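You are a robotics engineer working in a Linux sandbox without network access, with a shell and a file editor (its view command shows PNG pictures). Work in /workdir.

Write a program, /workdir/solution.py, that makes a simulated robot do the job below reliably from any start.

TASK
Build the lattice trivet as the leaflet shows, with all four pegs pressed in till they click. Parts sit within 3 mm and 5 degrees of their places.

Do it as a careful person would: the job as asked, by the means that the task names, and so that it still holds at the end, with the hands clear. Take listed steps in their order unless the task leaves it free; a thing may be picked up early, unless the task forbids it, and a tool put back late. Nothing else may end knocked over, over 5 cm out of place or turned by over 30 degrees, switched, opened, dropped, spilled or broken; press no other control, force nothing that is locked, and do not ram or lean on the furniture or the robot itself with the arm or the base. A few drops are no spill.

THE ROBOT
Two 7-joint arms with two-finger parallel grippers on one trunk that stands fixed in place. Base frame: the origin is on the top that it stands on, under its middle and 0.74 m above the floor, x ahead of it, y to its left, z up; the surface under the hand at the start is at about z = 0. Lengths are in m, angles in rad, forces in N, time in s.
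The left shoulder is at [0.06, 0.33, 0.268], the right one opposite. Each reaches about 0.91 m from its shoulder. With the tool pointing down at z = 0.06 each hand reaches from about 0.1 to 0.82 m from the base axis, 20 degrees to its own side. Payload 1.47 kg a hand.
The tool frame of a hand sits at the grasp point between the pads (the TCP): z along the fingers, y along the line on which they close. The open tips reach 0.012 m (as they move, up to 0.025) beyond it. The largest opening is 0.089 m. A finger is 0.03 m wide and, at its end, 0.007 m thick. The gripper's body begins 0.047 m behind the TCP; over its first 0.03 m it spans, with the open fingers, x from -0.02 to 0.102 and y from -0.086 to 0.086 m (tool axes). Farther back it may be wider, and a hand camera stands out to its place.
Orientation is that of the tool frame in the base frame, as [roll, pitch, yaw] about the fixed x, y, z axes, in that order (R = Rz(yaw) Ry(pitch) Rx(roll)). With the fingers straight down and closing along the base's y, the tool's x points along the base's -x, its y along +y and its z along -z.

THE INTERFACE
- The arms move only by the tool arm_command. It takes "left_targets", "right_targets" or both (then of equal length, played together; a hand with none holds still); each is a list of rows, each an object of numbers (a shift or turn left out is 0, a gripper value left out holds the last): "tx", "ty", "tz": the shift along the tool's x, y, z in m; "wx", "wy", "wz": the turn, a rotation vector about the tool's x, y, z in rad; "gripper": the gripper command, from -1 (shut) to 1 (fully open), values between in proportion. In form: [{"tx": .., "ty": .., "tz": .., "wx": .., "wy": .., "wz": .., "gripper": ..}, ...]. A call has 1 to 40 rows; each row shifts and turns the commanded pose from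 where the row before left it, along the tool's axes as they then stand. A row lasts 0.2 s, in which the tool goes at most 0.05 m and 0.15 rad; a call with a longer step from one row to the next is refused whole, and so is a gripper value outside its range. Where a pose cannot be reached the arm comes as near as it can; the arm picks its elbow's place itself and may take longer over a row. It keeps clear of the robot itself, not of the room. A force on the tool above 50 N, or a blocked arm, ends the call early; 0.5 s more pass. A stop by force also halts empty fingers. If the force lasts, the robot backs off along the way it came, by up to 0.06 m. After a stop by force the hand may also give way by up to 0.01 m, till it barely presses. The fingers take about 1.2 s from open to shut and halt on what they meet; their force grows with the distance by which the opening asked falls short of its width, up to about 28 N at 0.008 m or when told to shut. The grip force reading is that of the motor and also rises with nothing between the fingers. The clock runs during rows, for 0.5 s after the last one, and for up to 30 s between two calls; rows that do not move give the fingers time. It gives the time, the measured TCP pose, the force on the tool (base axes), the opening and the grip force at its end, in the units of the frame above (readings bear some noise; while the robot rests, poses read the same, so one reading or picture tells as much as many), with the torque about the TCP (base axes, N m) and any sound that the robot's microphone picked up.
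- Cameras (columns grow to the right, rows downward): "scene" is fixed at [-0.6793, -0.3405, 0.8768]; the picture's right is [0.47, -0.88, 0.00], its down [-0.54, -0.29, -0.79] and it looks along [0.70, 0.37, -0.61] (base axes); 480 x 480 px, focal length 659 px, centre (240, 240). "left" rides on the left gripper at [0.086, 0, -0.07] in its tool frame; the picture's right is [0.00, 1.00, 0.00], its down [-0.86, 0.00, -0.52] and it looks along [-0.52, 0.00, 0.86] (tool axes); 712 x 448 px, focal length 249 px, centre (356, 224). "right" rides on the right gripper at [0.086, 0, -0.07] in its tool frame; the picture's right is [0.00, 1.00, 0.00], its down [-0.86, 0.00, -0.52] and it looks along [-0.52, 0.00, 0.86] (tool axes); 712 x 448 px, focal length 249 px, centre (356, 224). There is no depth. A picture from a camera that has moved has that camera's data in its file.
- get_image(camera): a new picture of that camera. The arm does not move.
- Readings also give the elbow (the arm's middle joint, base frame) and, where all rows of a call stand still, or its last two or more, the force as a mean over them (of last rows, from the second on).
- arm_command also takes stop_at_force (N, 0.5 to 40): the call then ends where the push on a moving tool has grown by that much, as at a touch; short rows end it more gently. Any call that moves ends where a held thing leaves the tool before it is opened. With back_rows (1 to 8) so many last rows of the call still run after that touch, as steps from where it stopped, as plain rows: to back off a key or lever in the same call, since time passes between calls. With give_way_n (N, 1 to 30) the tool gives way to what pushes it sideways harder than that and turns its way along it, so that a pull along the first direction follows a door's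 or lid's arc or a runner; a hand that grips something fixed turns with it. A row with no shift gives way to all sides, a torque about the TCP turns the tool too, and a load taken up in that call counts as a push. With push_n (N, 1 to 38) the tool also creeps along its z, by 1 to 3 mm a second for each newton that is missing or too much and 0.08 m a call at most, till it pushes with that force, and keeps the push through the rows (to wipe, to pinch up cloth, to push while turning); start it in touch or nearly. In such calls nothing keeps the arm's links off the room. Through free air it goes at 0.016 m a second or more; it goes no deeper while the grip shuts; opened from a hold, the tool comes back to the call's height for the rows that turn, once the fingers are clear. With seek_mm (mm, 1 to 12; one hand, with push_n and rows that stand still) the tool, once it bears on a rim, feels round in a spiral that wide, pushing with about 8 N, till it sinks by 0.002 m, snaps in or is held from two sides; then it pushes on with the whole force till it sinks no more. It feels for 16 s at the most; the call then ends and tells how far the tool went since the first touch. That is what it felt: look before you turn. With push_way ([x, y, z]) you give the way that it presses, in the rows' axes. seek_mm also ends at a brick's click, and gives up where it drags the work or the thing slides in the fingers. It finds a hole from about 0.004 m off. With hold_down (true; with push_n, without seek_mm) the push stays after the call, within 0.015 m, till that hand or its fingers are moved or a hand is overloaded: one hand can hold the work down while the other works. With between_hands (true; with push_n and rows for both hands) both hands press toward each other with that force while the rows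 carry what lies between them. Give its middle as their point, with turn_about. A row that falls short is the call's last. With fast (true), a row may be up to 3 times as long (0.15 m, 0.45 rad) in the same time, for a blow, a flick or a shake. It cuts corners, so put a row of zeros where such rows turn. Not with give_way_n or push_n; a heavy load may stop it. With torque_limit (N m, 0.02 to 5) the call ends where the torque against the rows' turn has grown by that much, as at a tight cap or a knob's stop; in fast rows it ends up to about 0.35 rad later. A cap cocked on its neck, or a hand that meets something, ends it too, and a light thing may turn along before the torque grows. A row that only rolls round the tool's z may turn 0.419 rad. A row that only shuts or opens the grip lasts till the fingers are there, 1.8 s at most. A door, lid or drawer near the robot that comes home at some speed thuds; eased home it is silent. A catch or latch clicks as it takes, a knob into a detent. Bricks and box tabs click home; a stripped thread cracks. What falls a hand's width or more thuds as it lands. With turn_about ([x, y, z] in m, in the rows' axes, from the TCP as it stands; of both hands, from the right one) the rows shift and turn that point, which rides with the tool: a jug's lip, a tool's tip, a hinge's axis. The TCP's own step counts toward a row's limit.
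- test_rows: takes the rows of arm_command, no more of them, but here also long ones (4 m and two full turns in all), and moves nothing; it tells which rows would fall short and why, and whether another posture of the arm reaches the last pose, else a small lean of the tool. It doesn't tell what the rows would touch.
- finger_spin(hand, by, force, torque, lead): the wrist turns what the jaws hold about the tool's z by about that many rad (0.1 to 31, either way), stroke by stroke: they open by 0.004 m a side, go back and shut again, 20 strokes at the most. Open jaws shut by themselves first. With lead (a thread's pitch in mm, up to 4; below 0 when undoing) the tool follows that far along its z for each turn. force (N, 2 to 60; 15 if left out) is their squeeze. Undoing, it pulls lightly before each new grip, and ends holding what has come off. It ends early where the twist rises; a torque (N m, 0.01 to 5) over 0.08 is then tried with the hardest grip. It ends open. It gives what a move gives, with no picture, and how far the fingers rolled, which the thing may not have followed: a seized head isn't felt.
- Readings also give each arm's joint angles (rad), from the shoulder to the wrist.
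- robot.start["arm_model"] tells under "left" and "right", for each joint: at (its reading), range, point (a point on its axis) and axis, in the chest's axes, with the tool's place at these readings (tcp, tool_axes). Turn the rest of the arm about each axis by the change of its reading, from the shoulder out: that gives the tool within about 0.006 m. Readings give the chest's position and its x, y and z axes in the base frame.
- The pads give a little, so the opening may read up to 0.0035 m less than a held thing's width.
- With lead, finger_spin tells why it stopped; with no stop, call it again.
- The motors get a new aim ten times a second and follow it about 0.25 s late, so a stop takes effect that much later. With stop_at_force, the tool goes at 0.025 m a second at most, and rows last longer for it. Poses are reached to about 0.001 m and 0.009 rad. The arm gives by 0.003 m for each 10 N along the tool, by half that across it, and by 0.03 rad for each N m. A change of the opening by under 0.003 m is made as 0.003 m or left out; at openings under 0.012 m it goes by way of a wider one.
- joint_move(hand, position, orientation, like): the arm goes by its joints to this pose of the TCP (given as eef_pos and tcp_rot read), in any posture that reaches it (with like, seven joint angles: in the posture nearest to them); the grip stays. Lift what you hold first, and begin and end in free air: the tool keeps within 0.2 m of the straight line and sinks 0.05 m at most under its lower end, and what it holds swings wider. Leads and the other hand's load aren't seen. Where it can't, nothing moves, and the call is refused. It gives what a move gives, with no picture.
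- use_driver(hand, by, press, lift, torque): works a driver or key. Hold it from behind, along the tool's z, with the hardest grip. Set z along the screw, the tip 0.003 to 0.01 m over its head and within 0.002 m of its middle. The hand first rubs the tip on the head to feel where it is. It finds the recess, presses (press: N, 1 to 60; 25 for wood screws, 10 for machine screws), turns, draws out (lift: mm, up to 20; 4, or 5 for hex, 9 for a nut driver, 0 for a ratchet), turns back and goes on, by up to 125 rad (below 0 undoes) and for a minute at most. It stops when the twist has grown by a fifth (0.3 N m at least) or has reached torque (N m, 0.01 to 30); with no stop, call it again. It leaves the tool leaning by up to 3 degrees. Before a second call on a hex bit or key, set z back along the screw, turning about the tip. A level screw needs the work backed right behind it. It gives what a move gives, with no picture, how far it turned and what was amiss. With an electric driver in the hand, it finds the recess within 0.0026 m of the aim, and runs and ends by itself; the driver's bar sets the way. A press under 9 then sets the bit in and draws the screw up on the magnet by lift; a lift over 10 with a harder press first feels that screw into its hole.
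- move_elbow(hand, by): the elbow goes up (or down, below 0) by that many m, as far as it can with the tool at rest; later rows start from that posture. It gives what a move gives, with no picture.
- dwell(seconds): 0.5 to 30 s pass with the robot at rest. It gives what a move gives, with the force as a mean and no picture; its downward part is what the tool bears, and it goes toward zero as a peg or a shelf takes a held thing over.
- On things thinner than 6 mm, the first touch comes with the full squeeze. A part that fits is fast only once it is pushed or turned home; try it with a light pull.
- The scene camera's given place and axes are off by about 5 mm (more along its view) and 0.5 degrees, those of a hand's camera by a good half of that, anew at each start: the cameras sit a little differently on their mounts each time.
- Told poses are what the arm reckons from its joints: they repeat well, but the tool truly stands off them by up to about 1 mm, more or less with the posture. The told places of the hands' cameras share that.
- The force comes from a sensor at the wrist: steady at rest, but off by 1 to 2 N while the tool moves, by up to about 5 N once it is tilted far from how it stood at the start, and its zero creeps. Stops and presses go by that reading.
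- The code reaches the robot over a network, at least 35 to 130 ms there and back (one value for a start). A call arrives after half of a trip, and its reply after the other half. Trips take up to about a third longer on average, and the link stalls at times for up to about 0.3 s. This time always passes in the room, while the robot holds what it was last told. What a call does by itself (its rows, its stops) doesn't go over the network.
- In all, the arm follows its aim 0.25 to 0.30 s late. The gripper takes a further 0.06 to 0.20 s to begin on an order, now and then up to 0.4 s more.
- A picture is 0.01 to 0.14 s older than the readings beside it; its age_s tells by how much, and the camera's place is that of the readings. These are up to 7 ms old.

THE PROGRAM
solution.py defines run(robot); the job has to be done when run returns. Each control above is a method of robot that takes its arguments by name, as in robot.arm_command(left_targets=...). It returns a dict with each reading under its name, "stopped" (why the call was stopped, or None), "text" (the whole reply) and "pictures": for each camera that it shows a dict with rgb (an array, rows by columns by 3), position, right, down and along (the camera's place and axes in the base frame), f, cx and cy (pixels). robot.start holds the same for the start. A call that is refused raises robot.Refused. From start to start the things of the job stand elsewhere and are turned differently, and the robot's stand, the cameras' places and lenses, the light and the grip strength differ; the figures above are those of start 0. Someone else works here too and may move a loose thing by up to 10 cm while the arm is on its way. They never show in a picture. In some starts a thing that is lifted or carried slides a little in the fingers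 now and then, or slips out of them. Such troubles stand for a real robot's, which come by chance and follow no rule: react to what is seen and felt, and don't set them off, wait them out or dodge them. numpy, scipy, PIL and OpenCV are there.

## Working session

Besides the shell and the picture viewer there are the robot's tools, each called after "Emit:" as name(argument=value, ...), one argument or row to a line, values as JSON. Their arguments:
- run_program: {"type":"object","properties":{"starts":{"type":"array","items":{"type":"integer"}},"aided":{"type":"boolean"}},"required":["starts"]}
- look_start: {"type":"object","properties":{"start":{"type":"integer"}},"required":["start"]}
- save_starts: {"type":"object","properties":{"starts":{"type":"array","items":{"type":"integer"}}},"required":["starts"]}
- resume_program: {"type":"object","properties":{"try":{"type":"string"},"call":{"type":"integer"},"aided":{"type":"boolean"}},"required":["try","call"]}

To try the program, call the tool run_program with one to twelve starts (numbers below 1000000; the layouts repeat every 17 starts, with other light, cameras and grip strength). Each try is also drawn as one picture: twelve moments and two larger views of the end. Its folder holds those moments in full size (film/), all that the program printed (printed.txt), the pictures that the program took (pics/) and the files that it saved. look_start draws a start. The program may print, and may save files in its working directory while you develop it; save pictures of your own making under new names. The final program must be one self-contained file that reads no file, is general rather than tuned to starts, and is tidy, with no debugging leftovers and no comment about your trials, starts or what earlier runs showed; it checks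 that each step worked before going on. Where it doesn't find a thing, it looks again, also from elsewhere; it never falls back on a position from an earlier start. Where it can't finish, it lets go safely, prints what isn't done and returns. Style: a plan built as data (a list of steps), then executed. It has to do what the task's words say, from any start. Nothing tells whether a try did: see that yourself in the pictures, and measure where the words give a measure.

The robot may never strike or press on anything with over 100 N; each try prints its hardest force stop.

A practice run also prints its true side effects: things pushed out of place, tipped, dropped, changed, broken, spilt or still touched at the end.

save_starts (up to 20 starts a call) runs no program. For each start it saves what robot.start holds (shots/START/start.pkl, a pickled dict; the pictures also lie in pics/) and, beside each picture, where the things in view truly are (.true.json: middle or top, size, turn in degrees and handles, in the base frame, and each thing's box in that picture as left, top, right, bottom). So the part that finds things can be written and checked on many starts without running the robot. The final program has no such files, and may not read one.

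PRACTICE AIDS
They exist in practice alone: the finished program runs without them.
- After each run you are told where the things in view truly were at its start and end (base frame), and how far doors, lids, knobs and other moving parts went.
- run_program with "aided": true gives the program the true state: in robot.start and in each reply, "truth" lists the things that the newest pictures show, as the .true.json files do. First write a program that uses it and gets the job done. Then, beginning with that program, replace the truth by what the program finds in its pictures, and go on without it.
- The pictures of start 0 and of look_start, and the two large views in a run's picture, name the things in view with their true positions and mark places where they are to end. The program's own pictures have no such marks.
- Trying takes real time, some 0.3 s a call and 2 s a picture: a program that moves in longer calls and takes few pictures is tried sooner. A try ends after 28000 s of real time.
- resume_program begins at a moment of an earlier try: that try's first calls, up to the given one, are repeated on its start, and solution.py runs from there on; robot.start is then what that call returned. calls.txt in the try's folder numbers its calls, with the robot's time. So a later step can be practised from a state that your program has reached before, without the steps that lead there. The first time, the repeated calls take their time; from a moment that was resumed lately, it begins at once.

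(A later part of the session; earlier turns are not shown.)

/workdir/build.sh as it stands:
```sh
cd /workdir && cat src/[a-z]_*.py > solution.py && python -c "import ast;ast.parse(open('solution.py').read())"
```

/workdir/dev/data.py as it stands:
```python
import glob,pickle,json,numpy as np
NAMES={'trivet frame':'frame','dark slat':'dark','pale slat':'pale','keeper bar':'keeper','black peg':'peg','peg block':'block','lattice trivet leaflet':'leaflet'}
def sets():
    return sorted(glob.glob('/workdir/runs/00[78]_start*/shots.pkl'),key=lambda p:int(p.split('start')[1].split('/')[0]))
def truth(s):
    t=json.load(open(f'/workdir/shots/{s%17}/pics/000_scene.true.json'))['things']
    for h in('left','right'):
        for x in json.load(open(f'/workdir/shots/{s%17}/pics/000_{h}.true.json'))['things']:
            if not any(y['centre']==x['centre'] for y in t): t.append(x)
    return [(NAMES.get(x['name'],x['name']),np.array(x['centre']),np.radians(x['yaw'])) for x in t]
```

```bash
cd /workdir; cat src/c_finding.py src/e_arm.py src/z_dev.py
```

```text
# ---------------------------------------------------------------- finding things

CELL = 3 * MM
TABLE_AREA = np.array([[-0.2, -0.5], [0.8, 0.8]])


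def table_map(views, area, z, layer):
    """What most views agree on at height z over the area, for a layer of the pictures (0 to 1)."""
    x, y = np.meshgrid(*(np.arange(a, b, CELL) for a, b in area.T))
    points = np.column_stack([x.ravel(), y.ravel(), np.full(x.size, z)])
    votes = np.full((len(views), len(points)), 2, np.float32)
    for vote, view in zip(votes, views):
        pixels = view.project(points)
        ray = points - view.camera[:3, 3]
        seen = view.in_sight(pixels) & (np.hypot(ray[:, 0], ray[:, 1]) < -1.8 * ray[:, 2])
        vote[:] = sample(layer(view), pixels.reshape(*x.shape, 2)).ravel()
        seen[seen & (vote < 0.5)] &= ~view.hidden(points[seen & (vote < 0.5)], ())
        vote[~seen] = 2
    votes.sort(axis=0)
    count = (votes < 2).sum(0)
    return np.where(count > 0, votes[count // 4, np.arange(len(points))], 0.2).astype(np.float32).reshape(x.shape)


def footprint_peaks(evidence, area, footprint, least):
    """The places and turns at which a footprint (boxes) stands out in a table map, best first."""
    reach = int(np.linalg.norm(np.abs(footprint).max((0, 1))[:2]) / CELL) + 6
    x, y = np.meshgrid(*[np.arange(-reach, reach + 1) * CELL] * 2)
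    distance = box_distance(footprint + [[0, 0, -1], [0, 0, 1]], np.c_[x.ravel(), y.ravel(), 0 * x.ravel()])
    inner, outer = distance < 0, (distance > 4 * MM) & (distance < 12 * MM)
    kernel = (inner / inner.sum() - outer / outer.sum()).reshape(x.shape).astype(np.float32)
    yaws = np.arange(0, 180, 3)
    scores = np.array([cv2.filter2D(evidence, -1, cv2.warpAffine(
        kernel, cv2.getRotationMatrix2D((reach, reach), -float(yaw), 1), x.shape), borderType=cv2.BORDER_CONSTANT)
        for yaw in yaws])
    best = scores.max(0)
    rows, columns = np.nonzero((best >= cv2.dilate(best, np.ones((11, 11)))) & (best > least))
    return [(best[r, c], flat(*(area[0] + np.array([c, r]) * CELL), 0, yaws[scores[:, r, c].argmax()] * DEG))
            for r, c in sorted(zip(rows, columns), key=lambda at: -best[at])]


def is_dark_wood(thing, view):
    """The dark wood is redder than the rest of the kit, in any light."""
    pixels = view.project(grid_in(thing.shape.bounds * (0.8, 0, 0) + (0, 0, 9 * MM), 3 * MM), thing.pose)
    pixels = pixels[view.in_sight(pixels) & (sample(view.wood, pixels) > 0.9)]
    if len(pixels) < 5:
        return None
    plain = view.log[view.clear & (view.wood == 0)][::20]
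    red, green, blue = (sample(view.log, pixels) - np.median(plain - plain[:, 1:2], axis=0)).T
    return np.median(red - green) > 0.46 * np.median(red - blue)


def best_views(thing, views):
    """The views that show most of the thing, from near and from above."""
    def worth(view):
        ray = apply(inv(thing.pose), view.camera[:3, 3])
        points = thing.shape.points[::7]
        seen = view.in_sight(view.project(points, thing.pose)) & ~view.hidden(apply(thing.pose, points), ())
        return seen.mean() ** 4 * abs(view.camera[2, 3]) / np.linalg.norm(ray) ** 2
    return sorted(views, key=worth, reverse=True)


def locate(guess, view, others=()):
    """Fits a roughly known wooden thing in a view; gives the fit's support and the thing."""
    best = (0.0, guess)
    slides = (0,) if guess.kind == "frame" else (0, -16 * MM, 16 * MM)
    for slide, radii in [(0, FINE)] + [(slide, COARSE[1:] + FINE) for slide in slides]:
        thing = fit(Thing(guess.kind, guess.pose @ shift(slide)), [view], radii, ON_TABLE, others)
        share, count = support(thing, view, others)
        best = max(best, (share * (count > 60), thing), key=lambda found: found[0])
    return best


def locate_black(guess, view, reach, others):
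    thing = fit(scan(guess, view, nearby(guess.pose, reach), others), [view], FINE, UPRIGHT, others)
    share, count = support(thing, view, others)
    return share * (count > 20), thing


def locate_peg(pose, view, reach):
    """Fits a peg that stands in the block."""
    return locate_black(Thing("peg", pose), view, reach, [Thing("block", at_height(pose, 0))])


def locate_hole(pose, view, others):
    return locate_black(Thing("hole", pose), view, 6 * MM, others)


def overlaps(one, other):
    """Whether two things would share a good part of their room."""
    points = apply(inv(other.pose) @ one.pose, grid_in(one.shape.bounds, 10 * MM))
    return (box_distance(other.shape.bounds[None], points) < 3 * MM).mean() > 0.12


def find_wood(views, wanted, known=(), area=TABLE_AREA):
    """Finds wooden things on the table, up to the wanted number of each kind, beside the known ones."""
    evidence = table_map(views, area, 9 * MM, lambda view: view.wood)
    guesses = []
    for kind in wanted:
        for score, pose in footprint_peaks(evidence, area, SHAPES[kind].boxes, 0.4)[:24]:
            for yaw in (0, np.pi / 2) if kind == "frame" else (0,):
                guess = Thing(kind, pose @ spin(2, yaw))
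                if any(overlaps(guess, thing) for thing in known):
                    continue
                checks = [locate(guess, view, known) for view in best_views(guess, views)[:2]
                          if kind == "frame" or is_dark_wood(guess, view) == (kind == "dark")]
                if checks:
                    share, thing = max(checks, key=lambda check: check[0])
                    guesses.append((share + 0.3 * score, thing))
    found = []
    for merit, thing in sorted(guesses, key=lambda guess: -guess[0]):
        if merit > 0.76 and sum(other.kind == thing.kind for other in found) < wanted[thing.kind] \
                and not any(overlaps(thing, other) for other in [*known, *found]):
            found.append(thing)
    return found


def true_mount(mount, frame, views):
    """A hand camera's pose in the tool's frame, refined from the frame as it is seen from several sides."""
    seen = [inv(view.camera) @ fit(frame, [view], COARSE + FINE, AFLOAT * (1, 1, 2, 1, 1, 1)).pose for view in views]

    def misses(x):
        place = frame.pose @ flat(*x[6:])
        each = [step_of(inv(place) @ view.tool @ mount @ twist(x[:6]) @ pose) / np.repeat([0.7 * MM, 0.15 * DEG], 3)
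                for view, pose in zip(views, seen)]
        return np.concatenate(each + [x[:6] / np.repeat([4 * MM, 0.5 * DEG], 3), [place[2, 3] / MM]])

    return mount @ twist(least_squares(misses, np.zeros(10), x_scale=MM, loss="soft_l1", f_scale=2).x[:6])


def raised_points(views):
    """Points that stand clear above the table, from features that two views share."""
    sift, matcher = cv2.SIFT_create(contrastThreshold=0.02), cv2.BFMatcher()
    features = []
    for view in views:
        keys, marks = sift.detectAndCompute(cv2.cvtColor(view.rgb, cv2.COLOR_RGB2GRAY), view.clear.astype(np.uint8))
        if len(keys) > 10:
            lens = np.array([[view.f, 0, view.centre[0]], [0, view.f, view.centre[1]], [0, 0, 1]])
            features.append((view, lens @ inv(view.camera)[:3], np.array([key.pt for key in keys]), marks))
    found = [np.zeros((0, 3))]
    for (one, lens1, at1, marks1), (two, lens2, at2, marks2) in itertools.combinations(features, 2):
        pairs = np.array([(a.queryIdx, a.trainIdx) for a, b in matcher.knnMatch(marks1, marks2, 2)
                          if a.distance < 0.8 * b.distance])
        if len(pairs) and np.linalg.norm((one.camera - two.camera)[:3, 3]) > 0.07:
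            at1, at2 = at1[pairs[:, 0]], at2[pairs[:, 1]]
            points = cv2.triangulatePoints(lens1, lens2, at1.T, at2.T)
            points = (points[:3] / points[3]).T
            miss = np.abs(one.project(points) - at1).max(1) + np.abs(two.project(points) - at2).max(1)
            inside = ((points[:, :2] > TABLE_AREA[0]) & (points[:, :2] < TABLE_AREA[1])).all(1)
            found.append(points[(miss < 3) & inside & (points[:, 2] > 0.04) & (points[:, 2] < 0.3)])
    return np.vstack(found)


def find_leaflet(views):
    """The leaning board that carries the leaflet, or None."""
    points = raised_points(views)
    best = (14, None, None)
    for yaw in np.arange(0, 360, 2) * DEG:
        axes = turn(2, yaw) @ turn(0, LEAN)
        depth = points @ axes[:, 2]
        near = np.abs(depth[:, None] - depth) < 6 * MM
        if len(points) and near.sum(1).max() > best[0]:
            best = (near.sum(1).max(), axes, points[near[near.sum(1).argmax()]])
    _, axes, points = best
    if axes is None:
        return None
    along, _, out = (points @ axes).T
    middle = axes[:, 0] * np.percentile(along, (2, 98)).mean() + axes[:, 2] * np.median(out)
    return Thing("leaflet", pose_of(middle - axes[:, 1] * middle[2] / axes[2, 1], axes))


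# ---------------------------------------------------------------- driving an arm

HIGH, LOW = 0.36, 0.08
PLAY = np.repeat([0.9 * MM, 0.4 * DEG], 3)


class Trouble(Exception):
    """A step did not go as planned."""


def between(poses, step, swing):
    """Poses along the straight legs from each pose to the next, without the first."""
    out = []
    for one, two in zip(poses, poses[1:]):
        leg = step_of(inv(one) @ two)
        count = max(1, int(np.ceil(max(np.linalg.norm(leg[:3]) / step, np.linalg.norm(leg[3:]) / swing) - 1e-3)))
        out += [one @ twist(leg * (i + 1) / count) for i in range(count)]
    return out


class Arm:
    """One arm. Rows are steps from the commanded pose, so that pose (the aim) is kept track of."""

    def __init__(self, robot, hand):
        self.robot, self.hand = robot, hand
        self.read(robot.start)
        self.aim, self.held, self.still = self.pose, None, True
        picture = (robot.start.get("pictures") or {}).get(hand) or robot.get_image(camera=hand)["pictures"][hand]
        axes = Rotation.from_matrix(np.column_stack([picture[axis] for axis in ("right", "down", "along")]))
        self.mount = inv(self.pose) @ pose_of(picture["position"], axes.as_matrix())

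    def read(self, reply):
        turned = Rotation.from_euler("xyz", reply[self.hand + "_tcp_rot"]).as_matrix()
        self.pose = pose_of(reply[self.hand + "_eef_pos"], turned)
        self.joints = np.array(reply[self.hand + "_joint angles"])
        self.gap = reply[self.hand + "_finger_gap"]
        self.force = np.array(reply[self.hand + "_wrist_force"])
        self.stopped, self.text, self.still = reply.get("stopped"), reply.get("text", ""), False

    @property
    def tips(self):
        """The height of the fingertips."""
        return apply(self.pose, np.array([0, 0, tip_reach(self.gap)]))[2]

    @property
    def holding(self):
        return bool(self.held) and self.gap > self.held.shape.size[1] - 4 * MM

    @property
    def riding(self):
        return np.vstack([GRIPPER, self.held.shape.balls(self.held.pose)]) if self.held else GRIPPER

    def load(self):
        """The held part in the base frame."""
        return Thing(self.held.kind, self.pose @ self.held.pose)

    def rows(self, path):
        steps = [step_of(inv(one) @ two) for one, two in zip([self.aim] + path, path)]
        return [dict(zip(("tx", "ty", "tz", "wx", "wy", "wz"), map(float, step))) for step in steps]

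    def send(self, rows, **options):
        self.read(self.robot.arm_command(**{self.hand + "_targets": rows}, **options))

    def settle(self):
        if not self.still:
            self.read(self.robot.dwell(seconds=0.5))
            self.still = True

    def legs(self, poses):
        """The aim and the poses, without repeats."""
        poses = [self.aim, *poses]
        return poses[:1] + [two for one, two in zip(poses, poses[1:]) if not np.allclose(one, two, atol=2e-5)]

    def can(self, *poses):
        """Whether the arm can follow these poses by rows from its present posture."""
        rows = self.rows(between(self.legs(poses), 0.02, 0.14))
        return not rows or "every row is in reach" in self.test(rows)

    def reaches(self, pose):
        """Whether the arm can get to a pose in any posture."""
        answer = self.test(self.rows([pose]))
        return "every row is in reach" in answer or "another posture of the arm reaches" in answer

    def test(self, rows):
        return self.robot.test_rows(**{self.hand + "_targets": rows})["text"]

    def play(self, poses, step, swing, **options):
        """Runs through the poses; False where it stopped at a touch that was asked for."""
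        path = between(self.legs(poses), step, swing)
        for first in range(0, len(path), 40):
            part = path[first:first + 40]
            self.send(self.rows(part), **options)
            if self.stopped and "row's line" not in self.stopped:
                self.aim = self.pose
                raise Trouble(f"the {self.hand} arm {self.stopped}")
            if self.stopped:
                fine = between([self.aim] + part, 0.2 * MM if step < 0.01 else 2 * MM, 0.002)
                self.aim = min(fine, key=lambda pose: np.linalg.norm(step_of(inv(pose) @ self.pose) / PLAY))
                return False
            self.aim = part[-1]
        return True

    def move(self, *poses, step=0.04):
        """Goes through the poses in free air and ends on the last one."""
        for _ in range(3):
            self.play(poses, step, 0.14)
            if (np.abs(step_of(inv(self.aim) @ self.pose)) > PLAY).any():
                self.settle()
            off = step_of(inv(self.aim) @ self.pose)
            excess = off - off.clip(-PLAY, PLAY)
            if not excess.any():
                return
            self.aim = self.aim @ twist(off if (np.abs(off) > 3 * PLAY).any() else excess)
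            poses = poses[-1:]
        if (np.abs(off) > 3 * PLAY).any():
            raise Trouble(f"the {self.hand} arm fell short")

    def feel(self, *poses, force=3.0, step=2 * MM):
        """Goes slowly through the poses; True where it touched something on the way."""
        return not self.play(poses, step, 0.4 * DEG, stop_at_force=force)

    def push(self, force):
        """Presses straight down for a second, giving way to the sides."""
        self.send([{"tz": 0.0}] * 5, push_n=force, give_way_n=1, push_way=(-self.pose[2, :3]).tolist())
        self.aim = self.pose

    def rise(self, height):
        self.move(shift(z=height) @ self.aim)

    def grip(self, gap):
        self.send([{"gripper": float(np.clip(gap / 0.0444 - 1, -1, 1))}])

    def jump(self, pose, like):
        """Goes by the joints to a pose in free air; False where the robot refuses."""
        turned = Rotation.from_matrix(pose[:3, :3]).as_euler("xyz")
        try:
            self.read(self.robot.joint_move(hand=self.hand, position=pose[:3, 3].tolist(),
                                            orientation=turned.tolist(), like=like.tolist()))
        except self.robot.Refused as refusal:
            note("refused", str(refusal)[:200])
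            return False
        self.aim = self.pose if self.stopped else pose
        note("jump", self.hand, pose[:3, 3], like, np.abs(self.joints - like).max())
        if self.stopped:
            raise Trouble(f"the {self.hand} arm {self.stopped}")
        return True

    def balls(self):
        centres, radii = balls(self.hand, self.joints[None], self.riding)
        return centres[0], radii

    def look(self):
        self.settle()
        picture = self.robot.get_image(camera=self.hand)["pictures"][self.hand]
        return View(picture, self.hand, self.pose, self.gap, self.mount)


# ---- development only
import pickle, time, traceback
np.set_printoptions(precision=2, suppress=True, linewidth=200, legacy='1.25')
_LOG, _VIEWS, _FITS = [], [], {}
def note(*a):
    _LOG.append(f"[{len(_VIEWS)}|{_CALLS[0]}] " + " ".join(f"{x:.4g}" if isinstance(x, float) else str(tuple(round(v, 2) for v in x)) if isinstance(x, tuple) else str(x) for x in a))
_CALLS = [0]
class _Spy:
    def __init__(s, r): s._r = r; s.truth = None
    def __getattr__(s, k):
        f = getattr(s._r, k)
        if k in ('start', 'Refused'): return f
        def g(**kw):
            _CALLS[0] += 1
            r = f(**kw)
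            if k == 'get_image': s.pic = r['pictures'][kw['camera']]; s.truth = r.get('truth')
            elif k != 'test_rows':
                x = {a: b for a, b in r.items() if not a.startswith(('left', 'right', 'chest', 'stop')) and a not in ('time', 'stopped', 'text', 'pictures', 'truth')}
                if x or (r.get('stopped') and 'stop_at_force' not in kw): note('   !', k, (r.get('stopped') or '')[:110], x or '')
            elif 'every row is in reach' not in r['text'] and 'another posture' not in r['text']: note('   test', r['text'][-170:])
            return r
        return g
_NAMES = dict(dark='dark slat', pale='pale slat', keeper='keeper bar', peg='black peg', frame='trivet frame')
def spy(part, view):
    truth = _VIEWS[view.n]['truth']
    if not truth: return ''
    c = apply(part.pose, part.shape.bounds.mean(0))
    ts = [t for t in truth if t.get('name') == _NAMES[part.kind]]
    if not ts: return 'T?'
    t = min(ts, key=lambda t: np.linalg.norm(np.array(t['centre']) - c))
    return f"T{np.round(part.pose[:3, :3].T @ (np.array(t['centre']) - c) * 1e3, 0)} tilt {t.get('tilt')}"
_look, _fit, _run = Arm.look, fit, run
def _l(s):
    v = _look(s); v.n = len(_VIEWS)
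    _VIEWS.append(dict(pic=s.robot.pic, truth=s.robot.truth, tool=s.pose, gap=s.gap, hand=s.hand, mount=s.mount)); return v
Arm.look = _l
def fit(thing, views, *a, **k):
    t = _fit(thing, views, *a, **k)
    for v in views: _FITS.setdefault(v.n, {})[t.kind] = (thing.pose, t.pose)
    return t
RESUME = None
_STATES = {}
def _dump(job):
    T = lambda t: t and (t.kind, t.pose)
    return dict(arms={h: (a.aim, a.mount, T(a.held)) for h, a in job.arms.items()}, bounds=job.room.bounds, leaflet=T(job.room.leaflet), frame=T(job.frame),
                working=job.working and job.working.hand, loose=[T(t) for t in job.loose], filled=[p.name for p in job.filled], done=set(job.done), call=_CALLS[0])
def dev_start(job):
    if RESUME:
        d = pickle.load(open(RESUME[0], 'rb'))[RESUME[1]]; T = lambda t: t and Thing(*t); _CALLS[0] = d['call']
        for h, a in job.arms.items(): a.aim, a.mount, a.held = d['arms'][h][0], d['arms'][h][1], T(d['arms'][h][2])
        job.room.bounds, job.room.leaflet, job.frame, job.working = d['bounds'], T(d['leaflet']), T(d['frame']), job.arms[d['working']]
        job.loose, job.filled, job.done = [T(t) for t in d['loose']], [p for p in PLACES if p.name in d['filled']], d['done']
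        if RESUME[1].startswith('recover'): job.recover()
def dev_step(job, name):
    note("STEP", name); _STATES.setdefault(name, _dump(job))
_recover = Job.recover
def _rec(job):
    name = f"recover{sum(k.startswith('recover') for k in _STATES)}"; note("STEP", name); _STATES[name] = _dump(job); _recover(job)
Job.recover = _rec
def run(robot):
    t0 = time.time()
    try: _run(_Spy(robot))
    except Exception: note(traceback.format_exc()); print(traceback.format_exc()[-300:])
    open('log.txt', 'w').write("\n".join(_LOG) + "\n"); pickle.dump((_VIEWS, _FITS), open('views.pkl', 'wb'))
    pickle.dump(_STATES, open('states.pkl', 'wb'))
    print('real', round(time.time() - t0), 'views', len(_VIEWS))
```

```bash
cd /workdir; cat src/d_kinematics.py; cat dev/ld.py dev/g5.py dev/lg.sh dev/res.sh dev/ed.py dev/v.py
```

```text
# ---------------------------------------------------------------- the arms' reach and room

SHOULDER_Z = 0.268
UPPER_ARM, FOREARM, WRIST = np.array([[0.0525, 0, 0.293], [-0.0776, 0, 0.3426], [-0.076, 0, 0.2468]])
LOWEST = np.array([-3.054, -2.024, -3.054, -0.052, -3.054, -1.658, -3.054])
HIGHEST = np.array([3.054, 2.059, 3.054, 3.159, 3.054, 3.106, 3.054])
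MIRROR = {"left": np.array([-1, 1, -1, 1, -1, 1, -1]), "right": np.ones(7)}
FIXED = np.vstack([STAND, COLUMNS, [box(5, 115, y - 55, y + 55, 0, 15) for y in (-330, 330)]])
# Balls (x, y, z, radius) that fill the gripper, in the tool's frame.
GRIPPER = np.array([(0, 0, 3, 22), (55, 0, -82, 22), (84, 0, -82, 22), (-30, 0, -97, 20),
                    *[(0, y, z, 29) for y in (-28, 28) for z in (-50, -80, -110)],
                    *[(0, 0, z, 40) for z in (-150, -195, -240)]]) * MM
LIMB_RADIUS = 0.047
CLUTTER = 34 * MM
COMPASS = turn(2, np.arange(24) * np.pi / 12)[:, :2, 0]
UNSAFE = 6.0


def chain(hand, joints):
    """For a batch of postures: the tool's poses, and points on the arm's middle line from the elbow on."""
    a = (joints * MIRROR[hand]).T
    axes = turn(2, a[0]) @ turn(1, a[1]) @ turn(2, a[2])
    elbow = np.r_[BASES[hand], SHOULDER_Z] + axes @ UPPER_ARM
    axes = axes @ turn(1, a[3])
    bend, wrist = elbow + axes[:, :, 0] * FOREARM[0], elbow + axes @ FOREARM
    axes = axes @ turn(2, a[4]) @ turn(1, a[5])
    tools = np.tile(np.eye(4), (len(joints), 1, 1))
    tools[:, :3, :3], tools[:, :3, 3] = axes @ turn(2, a[6] - np.pi), wrist + axes @ WRIST
    return tools, np.stack([elbow, *np.linspace(bend, wrist, 6)], axis=1)


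def postures(hand, tool):
    """Joint angles that put the tool at a pose, sampled along the arm's self-motion."""
    a7 = np.linspace(-3.05, 3.05, 163)
    wrist_axes = tool[:3, :3] @ turn(2, np.pi - a7)
    back = np.einsum("nji,nj->ni", wrist_axes, np.r_[BASES[hand], SHOULDER_Z] - tool[:3, 3] + wrist_axes @ WRIST)
    upper, fore = np.linalg.norm(UPPER_ARM), np.linalg.norm(FOREARM)
    found = []
    with np.errstate(invalid="ignore"):
        a4 = np.arccos(((back ** 2).sum(1) - upper ** 2 - fore ** 2) / (2 * upper * fore))
        a4 += np.arcsin(UPPER_ARM[0] / upper) - np.arcsin(FOREARM[0] / fore)
        back4 = -(turn(1, -a4) @ UPPER_ARM + FOREARM)
        for side in (1, -1):
            a6 = side * np.arccos(back4[:, 2] / np.hypot(back[:, 0], back[:, 2])) - np.arctan2(back[:, 0], back[:, 2])
            back5 = np.einsum("nij,nj->ni", turn(1, a6), back)
            a5 = np.arctan2(back4[:, 1], back4[:, 0]) - np.arctan2(back5[:, 1], back5[:, 0])
            axes = wrist_axes @ turn(1, -a6) @ turn(2, -a5) @ turn(1, -a4)
            for s in (1, -1):
                found.append(np.c_[np.arctan2(s * axes[:, 1, 2], s * axes[:, 0, 2]), s * np.arccos(axes[:, 2, 2]),
                                   np.arctan2(s * axes[:, 2, 1], -s * axes[:, 2, 0]), a4, wrap(a5), wrap(a6), a7])
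    joints = np.vstack(found) * MIRROR[hand]
    return joints[((joints > LOWEST) & (joints < HIGHEST)).all(1)]


def nearest_posture(hand, tool, like):
    joints = postures(hand, tool)
    change = ((joints - like) ** 2).sum(1)
    return joints[change.argmin()] if len(joints) and change.min() < 4 else None


def strain(joints):
    """How far postures are from the plain one, with the elbow up and no joint near its end."""
    margin = np.minimum(joints - LOWEST, HIGHEST - joints)
    cocked = np.maximum(0, np.abs(joints[..., 5] - 1.1) - 0.9)
    return joints[..., 2] ** 2 + joints[..., 4] ** 2 + 10 * cocked ** 2 + 80 * (np.maximum(0, 0.2 - margin) ** 2).sum(-1)


def crowding(room):
    return 40 * np.maximum(0, 0.04 - room) + 300 * np.maximum(0, 0.012 - room)


def balls(hand, joints, riding):
    """The centres and radii of balls that fill the arm and what rides on its tool, for a batch of postures."""
    tools, limb = chain(hand, joints)
    carried = riding[:, :3] @ tools[:, :3, :3].transpose(0, 2, 1) + tools[:, None, :3, 3]
    return np.concatenate([limb, carried], axis=1), np.r_[[LIMB_RADIUS] * limb.shape[1], riding[:, 3]]


class Room:
    """What an arm has to keep clear of. Walls may stand anywhere outside the spots known to be free."""

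    def __init__(self):
        self.leaflet = None
        self.bounds = np.max([COMPASS @ base + 0.22 for base in BASES.values()], axis=0)

    def open_up(self, pose, radius=0.15):
        self.bounds = np.maximum(self.bounds, COMPASS @ pose[:2, 3] + radius)

    def on_table(self, points):
        """Whether the points lie well inside the known table, clear of the robot and the leaflet."""
        near = box_distance(self.leaflet.shape.boxes, apply(inv(self.leaflet.pose), points)).min() if self.leaflet else 1
        return min(near, box_distance(FIXED, points).min(), (self.bounds - points[:, :2] @ COMPASS.T).min() - 0.06) > 0.04

    def clearance(self, hand, joints, riding=GRIPPER, other=None, floor=-1.0):
        """The least room round the arm in each posture; the other arm is given by its balls."""
        centres, radii = balls(hand, joints, riding)
        points = centres.reshape(-1, 3)
        room = [box_distance(FIXED, points), (self.bounds - points[:, :2] @ COMPASS.T).min(1) + 0.04]
        room += [np.linalg.norm(points - np.r_[BASES[side], SHOULDER_Z], axis=1) - (0.06 if side == hand else 0.09)
                 for side in HANDS]
        if self.leaflet:
            room.append(box_distance(self.leaflet.shape.boxes, apply(inv(self.leaflet.pose), points)) - 5 * MM)
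        if other:
            room.append((np.linalg.norm(points[:, None] - other[0], axis=2) - other[1]).min(1) - 0.02)
        room = np.min(room, axis=0).reshape(centres.shape[:2]) - radii
        return np.minimum(room, 4 * (centres[..., 2] - radii - floor)).min(1)

    def stance(self, hand, tool, hover=0.0, other=None):
        """The cost of working at a pose, and the best posture that far above it."""
        joints = postures(hand, tool)
        joints = joints[strain(joints).argsort()[:90]]
        if len(joints) == 0:
            return np.inf, None
        costs = 0.5 * strain(joints) + crowding(self.clearance(hand, joints, other=other))
        above = nearest_posture(hand, shift(z=hover) @ tool, joints[costs.argmin()])
        if above is None:
            return np.inf, None
        return max(costs.min(), crowding(self.clearance(hand, above[None], other=other))[0]), above

    def route(self, hand, start, goal, riding, other):
        """Postures that lead from one posture to another clear of everything, or None."""
        least = min(0.012, self.clearance(hand, np.array([start, goal]), riding, other, CLUTTER).min() - 4 * MM)

        def leg(one, two):
            length = np.abs(two - one).max()
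            room = self.clearance(hand, np.linspace(one, two, 3 + int(length / 0.05)), riding, other, CLUTTER)
            return 0.3 + length * (0.3 + crowding(room).mean()) + 100 * (room.min() < least)

        def exits(end):
            tool = chain(hand, end[None])[0][0]
            steps = [(0, 0, z) for z in (0.05, 0.12, 0.25)] + [(*(0.1 * d), z) for d in COMPASS[::3] for z in (0.03, 0.2)]
            vias = [nearest_posture(hand, shift(*step) @ tool, end) for step in steps]
            return [(0.0, end)] + [(leg(end, via), via) for via in vias if via is not None]

        best = (100, None)
        for (out, one), (back, two) in sorted(itertools.product(exits(start), exits(goal)), key=lambda p: p[0][0] + p[1][0]):
            if out + back + 0.3 + 0.3 * np.abs(two - one).max() < best[0]:
                best = min(best, (out + back + leg(one, two), [start, one, two, goal]), key=lambda way: way[0])
        if best[1] is None:
            return None
        return [joints for one, two in zip(best[1], best[1][1:]) if one is not two
                for joints in np.linspace(one, two, 2 + int(np.abs(two - one)[:6].max() / 1.2))[1:]]
import sys,glob; sys.path.insert(0,'/workdir/dev')
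for _f in sorted(glob.glob('/workdir/src/[a-y]_*.py')): exec(compile(open(_f).read(),_f,'exec'))
from data import *
import time
np.set_printoptions(precision=2,suppress=True,linewidth=170)
def mkview(d):
    h=d['hand']; r=d['read']
    return View(d['pic'],pose_of(r[h+'_eef_pos'],Rotation.from_euler('xyz',r[h+'_tcp_rot']).as_matrix()),r[h+'_finger_gap'])
def draw(view,things=(),k=1,mask=False,gain=1.3,others=True):
    im=np.clip(view.rgb*gain,0,255).astype(np.uint8)
    if mask: im[~view.clear]=im[~view.clear]//2+np.array([0,0,110],np.uint8)
    im=cv2.resize(im,None,fx=k,fy=k,interpolation=cv2.INTER_CUBIC)
    for t in things:
        _,px,_=view.edges(t,[o for o in things if o is not t] if others else [])
        for u,v in np.rint((px+0.5)*k-0.5).astype(int): im[v,u]=(0,255,0)
    return im[::-1,::-1]
def mont(ims,n=2,path='/workdir/dev/z.png'):
    ims=[np.dstack([i]*3) if i.ndim==2 else i for i in ims]
    while len(ims)%n: ims.append(ims[0]*0)
    cv2.imwrite(path,np.vstack([np.hstack(ims[i:i+n]) for i in range(0,len(ims),n)])[...,::-1])
def note(*a): print(*a)
class Run:
    def __init__(s,d):
        d=sorted(glob.glob(f'/workdir/runs/{d}*'))[0]; s.V,s.F=pickle.load(open(d+'/views.pkl','rb'))
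    def view(s,i):
        d=s.V[i]; return View(d['pic'],d['hand'],d['tool'],d['gap'],d['mount'])
    def things(s,i,k=1): return [Thing(a,b[k]) for a,b in s.F.get(i,{}).items()]
from ld import *
spy=lambda *a:''
import types
def test(run,i,kind,pert):
    R=Run(run); v=R.view(i); t=[t for t in R.things(i,1) if t.kind==kind][0]; f=[t for t in R.things(i,1) if t.kind=='frame']
    held=inv(v.tool)@t.pose
    arm=types.SimpleNamespace(holding=True,pose=v.tool,gap=0.009,held=Thing(kind,twist(np.array(pert)*[MM,MM,MM,DEG,DEG,DEG])@held))
    arm.load=lambda:Thing(kind,arm.pose@arm.held.pose)
    job=types.SimpleNamespace(built=lambda:f)
    global note; note=lambda *a:None
    t0=time.time(); Job.see_held(job,arm,v); print(run,i,kind,pert,step_of(inv(held)@arm.held.pose)/[MM,MM,MM,DEG,DEG,DEG],round(support(arm.load(),v,f)[0],2),round(time.time()-t0,1))
test('020_start14',75,'keeper',[0]*6); test('020_start1',33,'dark',[0]*6)
R=Run('020_start13')
for kind in ('dark','pale','keeper','peg'):
    R=Run('020_start7'); ids=[i for i in R.F if kind in R.F[i] and 'frame' in R.F[i] and R.V[i]['gap']<0.018 and i>14]
    for p in ([0]*6,[3,0,0,0,0,0],[-7,0,2,0,3,0],[2,0,-3,0,-7,0]): test('020_start7',ids[1],kind,p)
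#!/bin/sh
# usage: lg.sh RUNGLOB [pattern]
d=$(ls -d /workdir/runs/$1 /workdir/runs/$1* 2>/dev/null | head -1)
grep -E "${2:-.}" $d/log.txt | grep -vE "${3:-jump|plan}" | cut -c1-${4:-170}
#!/bin/sh
# usage: res.sh RUN "step name"  -> builds solution.py resuming at that step, prints the call number
cd /workdir; d=$(ls -d /workdir/runs/$1 /workdir/runs/$1* 2>/dev/null | head -1); sh build.sh
python - "$d" "$2" <<'PY'
import sys,pickle
d,n=sys.argv[1:]; s=open('solution.py').read().replace("RESUME = None",f"RESUME = ({d+'/states.pkl'!r}, {n!r})"); open('solution.py','w').write(s)
print(d.split('/')[-1], pickle.load(open(d+'/states.pkl','rb'))[n]['call'])
PY
def sub(path,*pairs):
    p='/workdir/src/'+path; s=open(p).read()
    for a,b in zip(pairs[::2],pairs[1::2]):
        assert s.count(a)==1,(path,a,s.count(a)); s=s.replace(a,b)
    open(p,'w').write(s)
def span(path,a,b,new):
    p='/workdir/src/'+path; s=open(p).read(); i=s.index(a); j=s.index(b,i+1) if b else len(s)
    open(p,'w').write(s[:i]+new+s[j:])
from ld import *
R=Run(sys.argv[1]); ids=[int(a) for a in sys.argv[2].split(',')]
k=int(sys.argv[3]) if len(sys.argv)>3 else 1
ims=[draw(R.view(i),R.things(i) if len(sys.argv)<6 else (),k=k,gain=1.4) for i in ids]
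if len(sys.argv)>4:
    x0,y0,x1,y1=[int(a)*k for a in sys.argv[4].split(',')]; ims=[i[y0:y1,x0:x1] for i in ims]
mont(ims,n=min(len(ims),max(1,1500//ims[0].shape[1])))
```

```bash
cd /workdir/dev; python g5.py 2>&1 | tail -25 | cut -c1-200
```

```text
SLID (np.float64(0.4146341463414634), 205)
Traceback (most recent call last):
  File "/workdir/dev/g5.py", line 12, in <module>
    test('020_start14',75,'keeper',[0]*6); test('020_start1',33,'dark',[0]*6)
    ~~~~^^^^^^^^^^^^^^^^^^^^^^^^^^^^^^^^^
  File "/workdir/dev/g5.py", line 11, in test
    t0=time.time(); Job.see_held(job,arm,v); print(run,i,kind,pert,step_of(inv(held)@arm.held.pose)/[MM,MM,MM,DEG,DEG,DEG],round(support(arm.load(),v,f)[0],2),round(time.time()-t0,1))
                    ~~~~~~~~~~~~^^^^^^^^^^^
  File "/workdir/src/f_job.py", line 333, in see_held
    note("held", support(part, view, others), step_of(inv(before.pose) @ part.pose) * 1e3, arm.gap * 1e3, spy(part, view))
                                                                                                          ^^^
NameError: name 'spy' is not defined
```

```bash
cd /workdir/dev; sed -i 's/^def note(\*a): print(\*a)/VERB=[True]\ndef note(*a):\n    if VERB[0]: print(*a)\nspy=lambda *a:""/' ld.py; sed -i 's/global note; note=lambda \*a:None/VERB[0]=False/' g5.py; python g5.py 2>&1 | tail -25 | cut -c1-200
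```

```text
020_start14 75 keeper [0, 0, 0, 0, 0, 0] [-1.82 -0.3  -2.68  0.07  3.98 -0.39] 0.84 0.3
020_start1 33 dark [0, 0, 0, 0, 0, 0] [-0.65 -0.22 -2.42 -0.01  5.34 -0.16] 0.85 0.3
020_start7 17 dark [0, 0, 0, 0, 0, 0] [-0.01  0.    0.15  0.    0.05  0.  ] 0.85 0.3
020_start7 17 dark [3, 0, 0, 0, 0, 0] [-0.02 -0.01  0.29 -0.01  0.13  0.  ] 0.86 0.3
020_start7 17 dark [-7, 0, 2, 0, 3, 0] [-0.02 -0.01  0.31 -0.01  0.14  0.  ] 0.86 0.3
020_start7 17 dark [2, 0, -3, 0, -7, 0] [-0.01 -0.01  0.23 -0.01  0.11  0.  ] 0.87 0.3
020_start7 37 pale [0, 0, 0, 0, 0, 0] [-0.02 -0.01  0.06 -0.04  0.04  0.  ] 0.85 0.2
020_start7 37 pale [3, 0, 0, 0, 0, 0] [-0.04 -0.01  0.12 -0.04  0.08  0.01] 0.85 0.2
020_start7 37 pale [-7, 0, 2, 0, 3, 0] [-0.07 -0.02  0.21 -0.04  0.17  0.  ] 0.85 0.2
020_start7 37 pale [2, 0, -3, 0, -7, 0] [-0.09 -0.02  0.28 -0.04  0.2   0.  ] 0.85 0.2
020_start7 66 keeper [0, 0, 0, 0, 0, 0] [ 0.   -0.    0.03 -0.01  0.02  0.  ] 0.93 0.3
020_start7 66 keeper [3, 0, 0, 0, 0, 0] [ 0.   -0.    0.03 -0.01  0.02  0.  ] 0.93 0.3
020_start7 66 keeper [-7, 0, 2, 0, 3, 0] [ 0.   -0.    0.05 -0.01  0.03  0.  ] 0.93 0.3
020_start7 66 keeper [2, 0, -3, 0, -7, 0] [ 0.    0.    0.02 -0.01  0.02  0.  ] 0.93 0.3
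020_start7 76 peg [0, 0, 0, 0, 0, 0] [ 0.05 -0.01 -0.06 -0.05 -0.01 -0.  ] 0.94 0.2
020_start7 76 peg [3, 0, 0, 0, 0, 0] [-0.41 -0.01  0.37 -0.02  0.03  0.  ] 0.92 0.2
020_start7 76 peg [-7, 0, 2, 0, 3, 0] [ 1.07  0.04 -1.6  -0.08  1.76  0.01] 0.94 0.2
020_start7 76 peg [2, 0, -3, 0, -7, 0] [ 0.54  0.01 -0.65 -0.08  0.18  0.  ] 1.0 0.2
```

```bash
cd /workdir; sh build.sh
```

```text
(no output)
```

Emit:
run_program(
  starts=[0,1,7,12,13,14],
  aided=true,
)

```text
start 0: the program ran to its end; ended at 945 s after 776 calls; force stops 0; side effects: none; picture: runs/025_start0/film.png
truly, at the start (base frame, m): trivet frame middle [0.303, 0.162, 0.013], turned -138.0 degrees; dark slat middle [0.516, 0.17, 0.01], turned -47.0 degrees; pale slat middle [0.271, -0.001, 0.01], turned -49.0 degrees; dark slat middle [0.486, 0.256, 0.01], turned -50.0 degrees; pale slat middle [0.138, 0.049, 0.01], turned -45.0 degrees; dark slat middle [0.518, 0.296, 0.01], turned -47.0 degrees; pale slat middle [0.244, -0.115, 0.01], turned -37.0 degrees; dark slat middle [0.503, 0.383, 0.01], turned -54.0 degrees; pale slat middle [0.18, -0.13, 0.01], turned -33.0 degrees; keeper bar middle [0.54, 0.444, 0.005], turned -44.0 degrees; keeper bar middle [0.081, -0.166, 0.005], turned -68.0 degrees; black peg middle [0.46, 0.095, 0.019], turned -142.0 degrees; black peg middle [0.421, 0.065, 0.019], turned -142.0 degrees; black peg middle [0.382, 0.034, 0.019], turned -142.0 degrees; black peg middle [0.342, 0.003, 0.019], turned -142.0 degrees; lattice trivet leaflet middle [0.553, -0.078, 0.133], turned -135.0 degrees
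truly, at the end (base frame, m): trivet frame middle [0.308, 0.162, 0.013], turned -137.0 degrees; dark slat middle [0.341, 0.127, 0.016], turned -137.0 degrees; pale slat middle [0.273, 0.129, 0.016], turned -47.0 degrees; dark slat middle [0.319, 0.15, 0.016], turned 42.0 degrees; pale slat middle [0.344, 0.194, 0.016], turned -47.0 degrees; dark slat middle [0.298, 0.174, 0.016], turned 43.0 degrees; pale slat middle [0.297, 0.151, 0.016], turned -47.0 degrees; dark slat middle [0.276, 0.197, 0.016], turned 43.0 degrees; pale slat middle [0.32, 0.173, 0.016], turned -47.0 degrees; keeper bar middle [0.367, 0.099, 0.021], turned 42.0 degrees; keeper bar middle [0.246, 0.23, 0.021], turned -137.0 degrees; black peg middle [0.43, 0.156, 0.021], turned -137.0 degrees; black peg middle [0.421, 0.065, 0.019], turned -142.0 degrees; black peg middle [0.343, 0.003, 0.019], turned -142.0 degrees; black peg middle [0.303, 0.04, 0.021], turned -137.0 degrees
press in peg 3: the keeper's hole is not in line
lay keeper 2: the part is not where it was
lay keeper 2: the part is not where it was
lay keeper 2: the part is not where it was
lay keeper 2: the part is not where it was
real 1091 views 121

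start 1: the program ran to its end; ended at 89 s after 81 calls; force stops 0; side effects: none; picture: runs/025_start1/film.png
truly, at the start (base frame, m): trivet frame middle [0.267, 0.173, 0.013], turned -147.0 degrees; dark slat middle [0.304, 0.328, 0.01], turned -47.0 degrees; pale slat middle [0.181, 0.056, 0.01], turned -42.0 degrees; dark slat middle [0.491, 0.228, 0.01], turned -60.0 degrees; pale slat middle [0.236, -0.053, 0.01], turned -47.0 degrees; dark slat middle [0.476, 0.334, 0.01], turned -45.0 degrees; pale slat middle [0.083, 0.083, 0.01], turned -34.0 degrees; dark slat middle [0.484, 0.395, 0.01], turned -39.0 degrees; pale slat middle [0.168, -0.095, 0.01], turned -49.0 degrees; keeper bar middle [0.528, 0.45, 0.005], turned -44.0 degrees; keeper bar middle [0.098, -0.144, 0.005], turned -68.0 degrees; black peg middle [0.461, 0.123, 0.019], turned -141.0 degrees; black peg middle [0.421, 0.092, 0.019], turned -141.0 degrees; black peg middle [0.382, 0.06, 0.019], turned -141.0 degrees; black peg middle [0.343, 0.029, 0.019], turned -141.0 degrees; lattice trivet leaflet middle [0.551, -0.005, 0.133], turned -132.0 degrees
truly, at the end (base frame, m): trivet frame middle [0.214, 0.224, 0.013], turned -149.0 degrees; dark slat middle [0.304, 0.328, 0.01], turned -47.0 degrees; pale slat middle [0.181, 0.056, 0.01], turned -42.0 degrees; dark slat middle [0.491, 0.228, 0.01], turned -60.0 degrees; pale slat middle [0.236, -0.053, 0.01], turned -47.0 degrees; dark slat middle [0.476, 0.334, 0.01], turned -45.0 degrees; pale slat middle [0.083, 0.083, 0.01], turned -34.0 degrees; dark slat middle [0.484, 0.395, 0.01], turned -39.0 degrees; pale slat middle [0.168, -0.095, 0.01], turned -49.0 degrees; keeper bar middle [0.528, 0.45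, 0.005], turned -44.0 degrees; keeper bar middle [0.098, -0.144, 0.005], turned -68.0 degrees; black peg middle [0.461, 0.123, 0.019], turned -141.0 degrees; black peg middle [0.421, 0.092, 0.019], turned -141.0 degrees; black peg middle [0.382, 0.06, 0.019], turned -141.0 degrees; black peg middle [0.343, 0.029, 0.019], turned -141.0 degrees; peg block middle [0.402, 0.076, 0.009], turned -141.0 degrees
calibrate the left hand: the frame is not where it was
calibrate the left hand: the left hand cannot look at the frame
calibrate the left hand: the left hand cannot look at the frame
calibrate the left hand: the left hand cannot look at the frame
calibrate the left hand: the left hand cannot look at the frame
real 91 views 27

start 7: the program ran to its end; ended at 959 s after 827 calls; force stops 0; side effects: lt peg0 is still touched; picture: runs/025_start7/film.png
truly, at the start (base frame, m): trivet frame middle [0.32, 0.134, 0.013], turned -141.0 degrees; dark slat middle [0.42, 0.25, 0.01], turned -40.0 degrees; pale slat middle [0.147, 0.072, 0.01], turned -42.0 degrees; dark slat middle [0.455, 0.269, 0.01], turned -46.0 degrees; pale slat middle [0.208, -0.05, 0.01], turned -50.0 degrees; dark slat middle [0.474, 0.311, 0.01], turned -48.0 degrees; pale slat middle [0.15, -0.048, 0.01], turned -45.0 degrees; dark slat middle [0.606, 0.278, 0.01], turned -42.0 degrees; pale slat middle [0.138, -0.109, 0.01], turned -47.0 degrees; keeper bar middle [0.508, 0.462, 0.005], turned -74.0 degrees; keeper bar middle [0.073, -0.156, 0.005], turned -17.0 degrees; black peg middle [0.445, 0.017, 0.019], turned -147.0 degrees; black peg middle [0.403, -0.01, 0.019], turned -147.0 degrees; black peg middle [0.362, -0.038, 0.019], turned -147.0 degrees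; black peg middle [0.32, -0.066, 0.019], turned -147.0 degrees; lattice trivet leaflet middle [0.501, -0.144, 0.133], turned -130.0 degrees
truly, at the end (base frame, m): trivet frame middle [0.316, 0.135, 0.013], turned -140.0 degrees; dark slat middle [0.285, 0.172, 0.016], turned -140.0 degrees; pale slat middle [0.279, 0.104, 0.016], turned -50.0 degrees; dark slat middle [0.306, 0.147, 0.016], turned -140.0 degrees; pale slat middle [0.353, 0.166, 0.016], turned -50.0 degrees; dark slat middle [0.326, 0.123, 0.016], turned -140.0 degrees; pale slat middle [0.304, 0.124, 0.016], turned -50.0 degrees; dark slat middle [0.347, 0.098, 0.016], turned 40.0 degrees; pale slat middle [0.328, 0.145, 0.016], turned -50.0 degrees; keeper bar middle [0.261, 0.201, 0.021], turned -140.0 degrees; keeper bar middle [0.376, 0.074, 0.021], turned -140.0 degrees; black peg middle [0.437, 0.125, 0.056], turned -162.0 degrees; black peg middle [0.41, 0.124, 0.015], turned -81.0 degrees; black peg middle [0.195, 0.146, 0.021], turned -153.0 degrees; black peg middle [0.327, 0.256, 0.021], turned -94.0 degrees; peg block middle [0.383, -0.024, 0.009], turned -146.0 degrees
press in peg 3: the frame is not where it was
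press in peg 3: the keeper's hole is not in line
press in peg 3: the keeper's hole is not in line
press in peg 3: the keeper's hole is not in line
press in peg 3: the keeper's hole is not in line
real 1222 views 142

start 12: the program ran to its end; ended at 797 s after 644 calls; force stops 0; side effects: none; picture: runs/025_start12/film.png
truly, at the start (base frame, m): trivet frame middle [0.207, 0.187, 0.013], turned -90.0 degrees; dark slat middle [0.233, 0.355, 0.01], turned -14.0 degrees; pale slat middle [0.201, 0.059, 0.01], turned 3.0 degrees; dark slat middle [0.2, 0.429, 0.01], turned -4.0 degrees; pale slat middle [0.199, 0.02, 0.01], turned -3.0 degrees; dark slat middle [0.175, 0.473, 0.01], turned -4.0 degrees; pale slat middle [0.178, -0.02, 0.01], turned 4.0 degrees; dark slat middle [0.193, 0.503, 0.01], turned 0.0 degrees; pale slat middle [0.168, -0.067, 0.01], turned -2.0 degrees; keeper bar middle [0.126, 0.573, 0.005], turned -24.0 degrees; keeper bar middle [0.108, -0.153, 0.005], turned -25.0 degrees; black peg middle [0.356, 0.193, 0.019], turned -84.0 degrees; black peg middle [0.361, 0.143, 0.019], turned -84.0 degrees; black peg middle [0.366, 0.093, 0.019], turned -84.0 degrees; black peg middle [0.371, 0.044, 0.019], turned -84.0 degrees; lattice trivet leaflet middle [0.507, 0.225, 0.133], turned -88.0 degrees
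truly, at the end (base frame, m): trivet frame middle [0.208, 0.188, 0.013], turned -90.0 degrees; dark slat middle [0.256, 0.187, 0.016], turned 90.0 degrees; pale slat middle [0.208, 0.139, 0.021], turned 0.0 degrees; dark slat middle [0.192, 0.187, 0.016], turned -90.0 degrees; pale slat middle [0.199, 0.02, 0.01], turned -3.0 degrees; dark slat middle [0.224, 0.187, 0.016], turned -90.0 degrees; pale slat middle [0.178, -0.02, 0.01], turned 4.0 degrees; dark slat middle [0.159, 0.204, 0.024], turned -90.0 degrees; pale slat middle [0.168, -0.067, 0.01], turned -2.0 degrees; keeper bar middle [0.126, 0.573, 0.005], turned -24.0 degrees; keeper bar middle [0.108, -0.153, 0.005], turned -25.0 degrees; black peg middle [0.356, 0.193, 0.019], turned -84.0 degrees; black peg middle [0.361, 0.143, 0.019], turned -84.0 degrees; black peg middle [0.366, 0.093, 0.019], turned -84.0 degrees; black peg middle [0.371, 0.044, 0.019], turned -84.0 degrees; peg block middle [0.363, 0.118, 0.009], turned -84.0 degrees
lay dark slat 4: no hand can carry the part
lay pale slat 1: the part does not sit in its place
lay dark slat 4: no hand can carry the part
lay dark slat 4: no hand can carry the part
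lay dark slat 1: no hand can carry the part
real 899 views 98

start 13: the program ran to its end; ended at 629 s after 525 calls; force stops 0; side effects: lt keeper0 is still touched; picture: runs/025_start13/film.png
truly, at the start (base frame, m): trivet frame middle [0.267, 0.162, 0.013], turned -124.0 degrees; dark slat middle [0.385, 0.265, 0.01], turned -52.0 degrees; pale slat middle [0.146, 0.08, 0.01], turned -41.0 degrees; dark slat middle [0.364, 0.349, 0.01], turned -45.0 degrees; pale slat middle [0.159, 0.003, 0.01], turned -47.0 degrees; dark slat middle [0.445, 0.354, 0.01], turned -43.0 degrees; pale slat middle [0.107, 0.002, 0.01], turned -46.0 degrees; dark slat middle [0.446, 0.406, 0.01], turned -45.0 degrees; pale slat middle [0.147, -0.1, 0.01], turned -51.0 degrees; keeper bar middle [0.516, 0.456, 0.005], turned -32.0 degrees; keeper bar middle [0.136, -0.158, 0.005], turned -48.0 degrees; black peg middle [0.464, 0.128, 0.019], turned -136.0 degrees; black peg middle [0.428, 0.093, 0.019], turned -136.0 degrees; black peg middle [0.392, 0.058, 0.019], turned -136.0 degrees; black peg middle [0.356, 0.023, 0.019], turned -136.0 degrees; lattice trivet leaflet middle [0.527, -0.054, 0.133], turned -131.0 degrees
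truly, at the end (base frame, m): trivet frame middle [0.264, 0.166, 0.013], turned -124.0 degrees; dark slat middle [0.304, 0.139, 0.016], turned -124.0 degrees; pale slat middle [0.237, 0.126, 0.016], turned -34.0 degrees; dark slat middle [0.278, 0.157, 0.016], turned -124.0 degrees; pale slat middle [0.273, 0.179, 0.016], turned 146.0 degrees; dark slat middle [0.251, 0.174, 0.016], turned -124.0 degrees; pale slat middle [0.291, 0.206, 0.016], turned 146.0 degrees; dark slat middle [0.225, 0.193, 0.016], turned -124.0 degrees; pale slat middle [0.255, 0.152, 0.016], turned 146.0 degrees; keeper bar middle [0.193, 0.214, 0.055], turned 56.0 degrees; keeper bar middle [0.335, 0.118, 0.021], turned -124.0 degrees; black peg middle [0.464, 0.128, 0.019], turned -136.0 degrees; black peg middle [0.428, 0.093, 0.019], turned -136.0 degrees; black peg middle [0.392, 0.058, 0.019], turned -136.0 degrees; black peg middle [0.356, 0.023, 0.019], turned -136.0 degrees; peg block middle [0.41, 0.076, 0.009], turned -136.0 degrees
lay keeper 2: the right arm fell short
lay keeper 2: the right arm fell short
lay keeper 2: the right arm fell short
lay keeper 2: the right arm fell short
lay keeper 2: the right arm fell short
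real 671 views 74

start 14: the program ran to its end; ended at 905 s after 733 calls; force stops 0; side effects: lt peg2 is still touched; picture: runs/025_start14/film.png
truly, at the start (base frame, m): trivet frame middle [0.305, 0.154, 0.013], turned -150.0 degrees; dark slat middle [0.412, 0.25, 0.01], turned -41.0 degrees; pale slat middle [0.236, 0.02, 0.01], turned -45.0 degrees; dark slat middle [0.422, 0.305, 0.01], turned -52.0 degrees; pale slat middle [0.183, -0.005, 0.01], turned -47.0 degrees; dark slat middle [0.523, 0.284, 0.01], turned -51.0 degrees; pale slat middle [0.087, 0.029, 0.01], turned -47.0 degrees; dark slat middle [0.611, 0.283, 0.01], turned -34.0 degrees; pale slat middle [0.192, -0.145, 0.01], turned -39.0 degrees; keeper bar middle [0.592, 0.404, 0.005], turned -29.0 degrees; keeper bar middle [0.089, -0.179, 0.005], turned -78.0 degrees; black peg middle [0.535, 0.146, 0.019], turned -131.0 degrees; black peg middle [0.503, 0.108, 0.019], turned -131.0 degrees; black peg middle [0.47, 0.07, 0.019], turned -131.0 degrees; black peg middle [0.438, 0.032, 0.019], turned -131.0 degrees; peg block middle [0.486, 0.089, 0.009], turned -131.0 degrees
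truly, at the end (base frame, m): trivet frame middle [0.31, 0.154, 0.013], turned -150.0 degrees; dark slat middle [0.286, 0.196, 0.016], turned -150.0 degrees; pale slat middle [0.352, 0.178, 0.016], turned -60.0 degrees; dark slat middle [0.302, 0.168, 0.016], turned 30.0 degrees; pale slat middle [0.324, 0.162, 0.016], turned -61.0 degrees; dark slat middle [0.318, 0.14, 0.016], turned 30.0 degrees; pale slat middle [0.268, 0.13, 0.016], turned -60.0 degrees; dark slat middle [0.333, 0.112, 0.016], turned 30.0 degrees; pale slat middle [0.296, 0.146, 0.016], turned -60.0 degrees; keeper bar middle [0.268, 0.229, 0.021], turned 29.0 degrees; keeper bar middle [0.352, 0.073, 0.021], turned -147.0 degrees; black peg middle [0.535, 0.146, 0.019], turned -131.0 degrees; black peg middle [0.343, 0.271, 0.021], turned -82.0 degrees; black peg middle [0.427, 0.121, 0.054], turned -150.0 degrees; black peg middle [0.193, 0.186, 0.021], turned -105.0 degrees; peg block middle [0.486, 0.089, 0.009], turned -131.0 degrees
lay pale slat 4: the part does not sit in its place
lay pale slat 2: no hand can carry the part
lay keeper 2: the part does not sit in its place
lay pale slat 2: no hand can carry the part
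press in peg 3: the keeper's hole is not in line
real 1018 views 128
```

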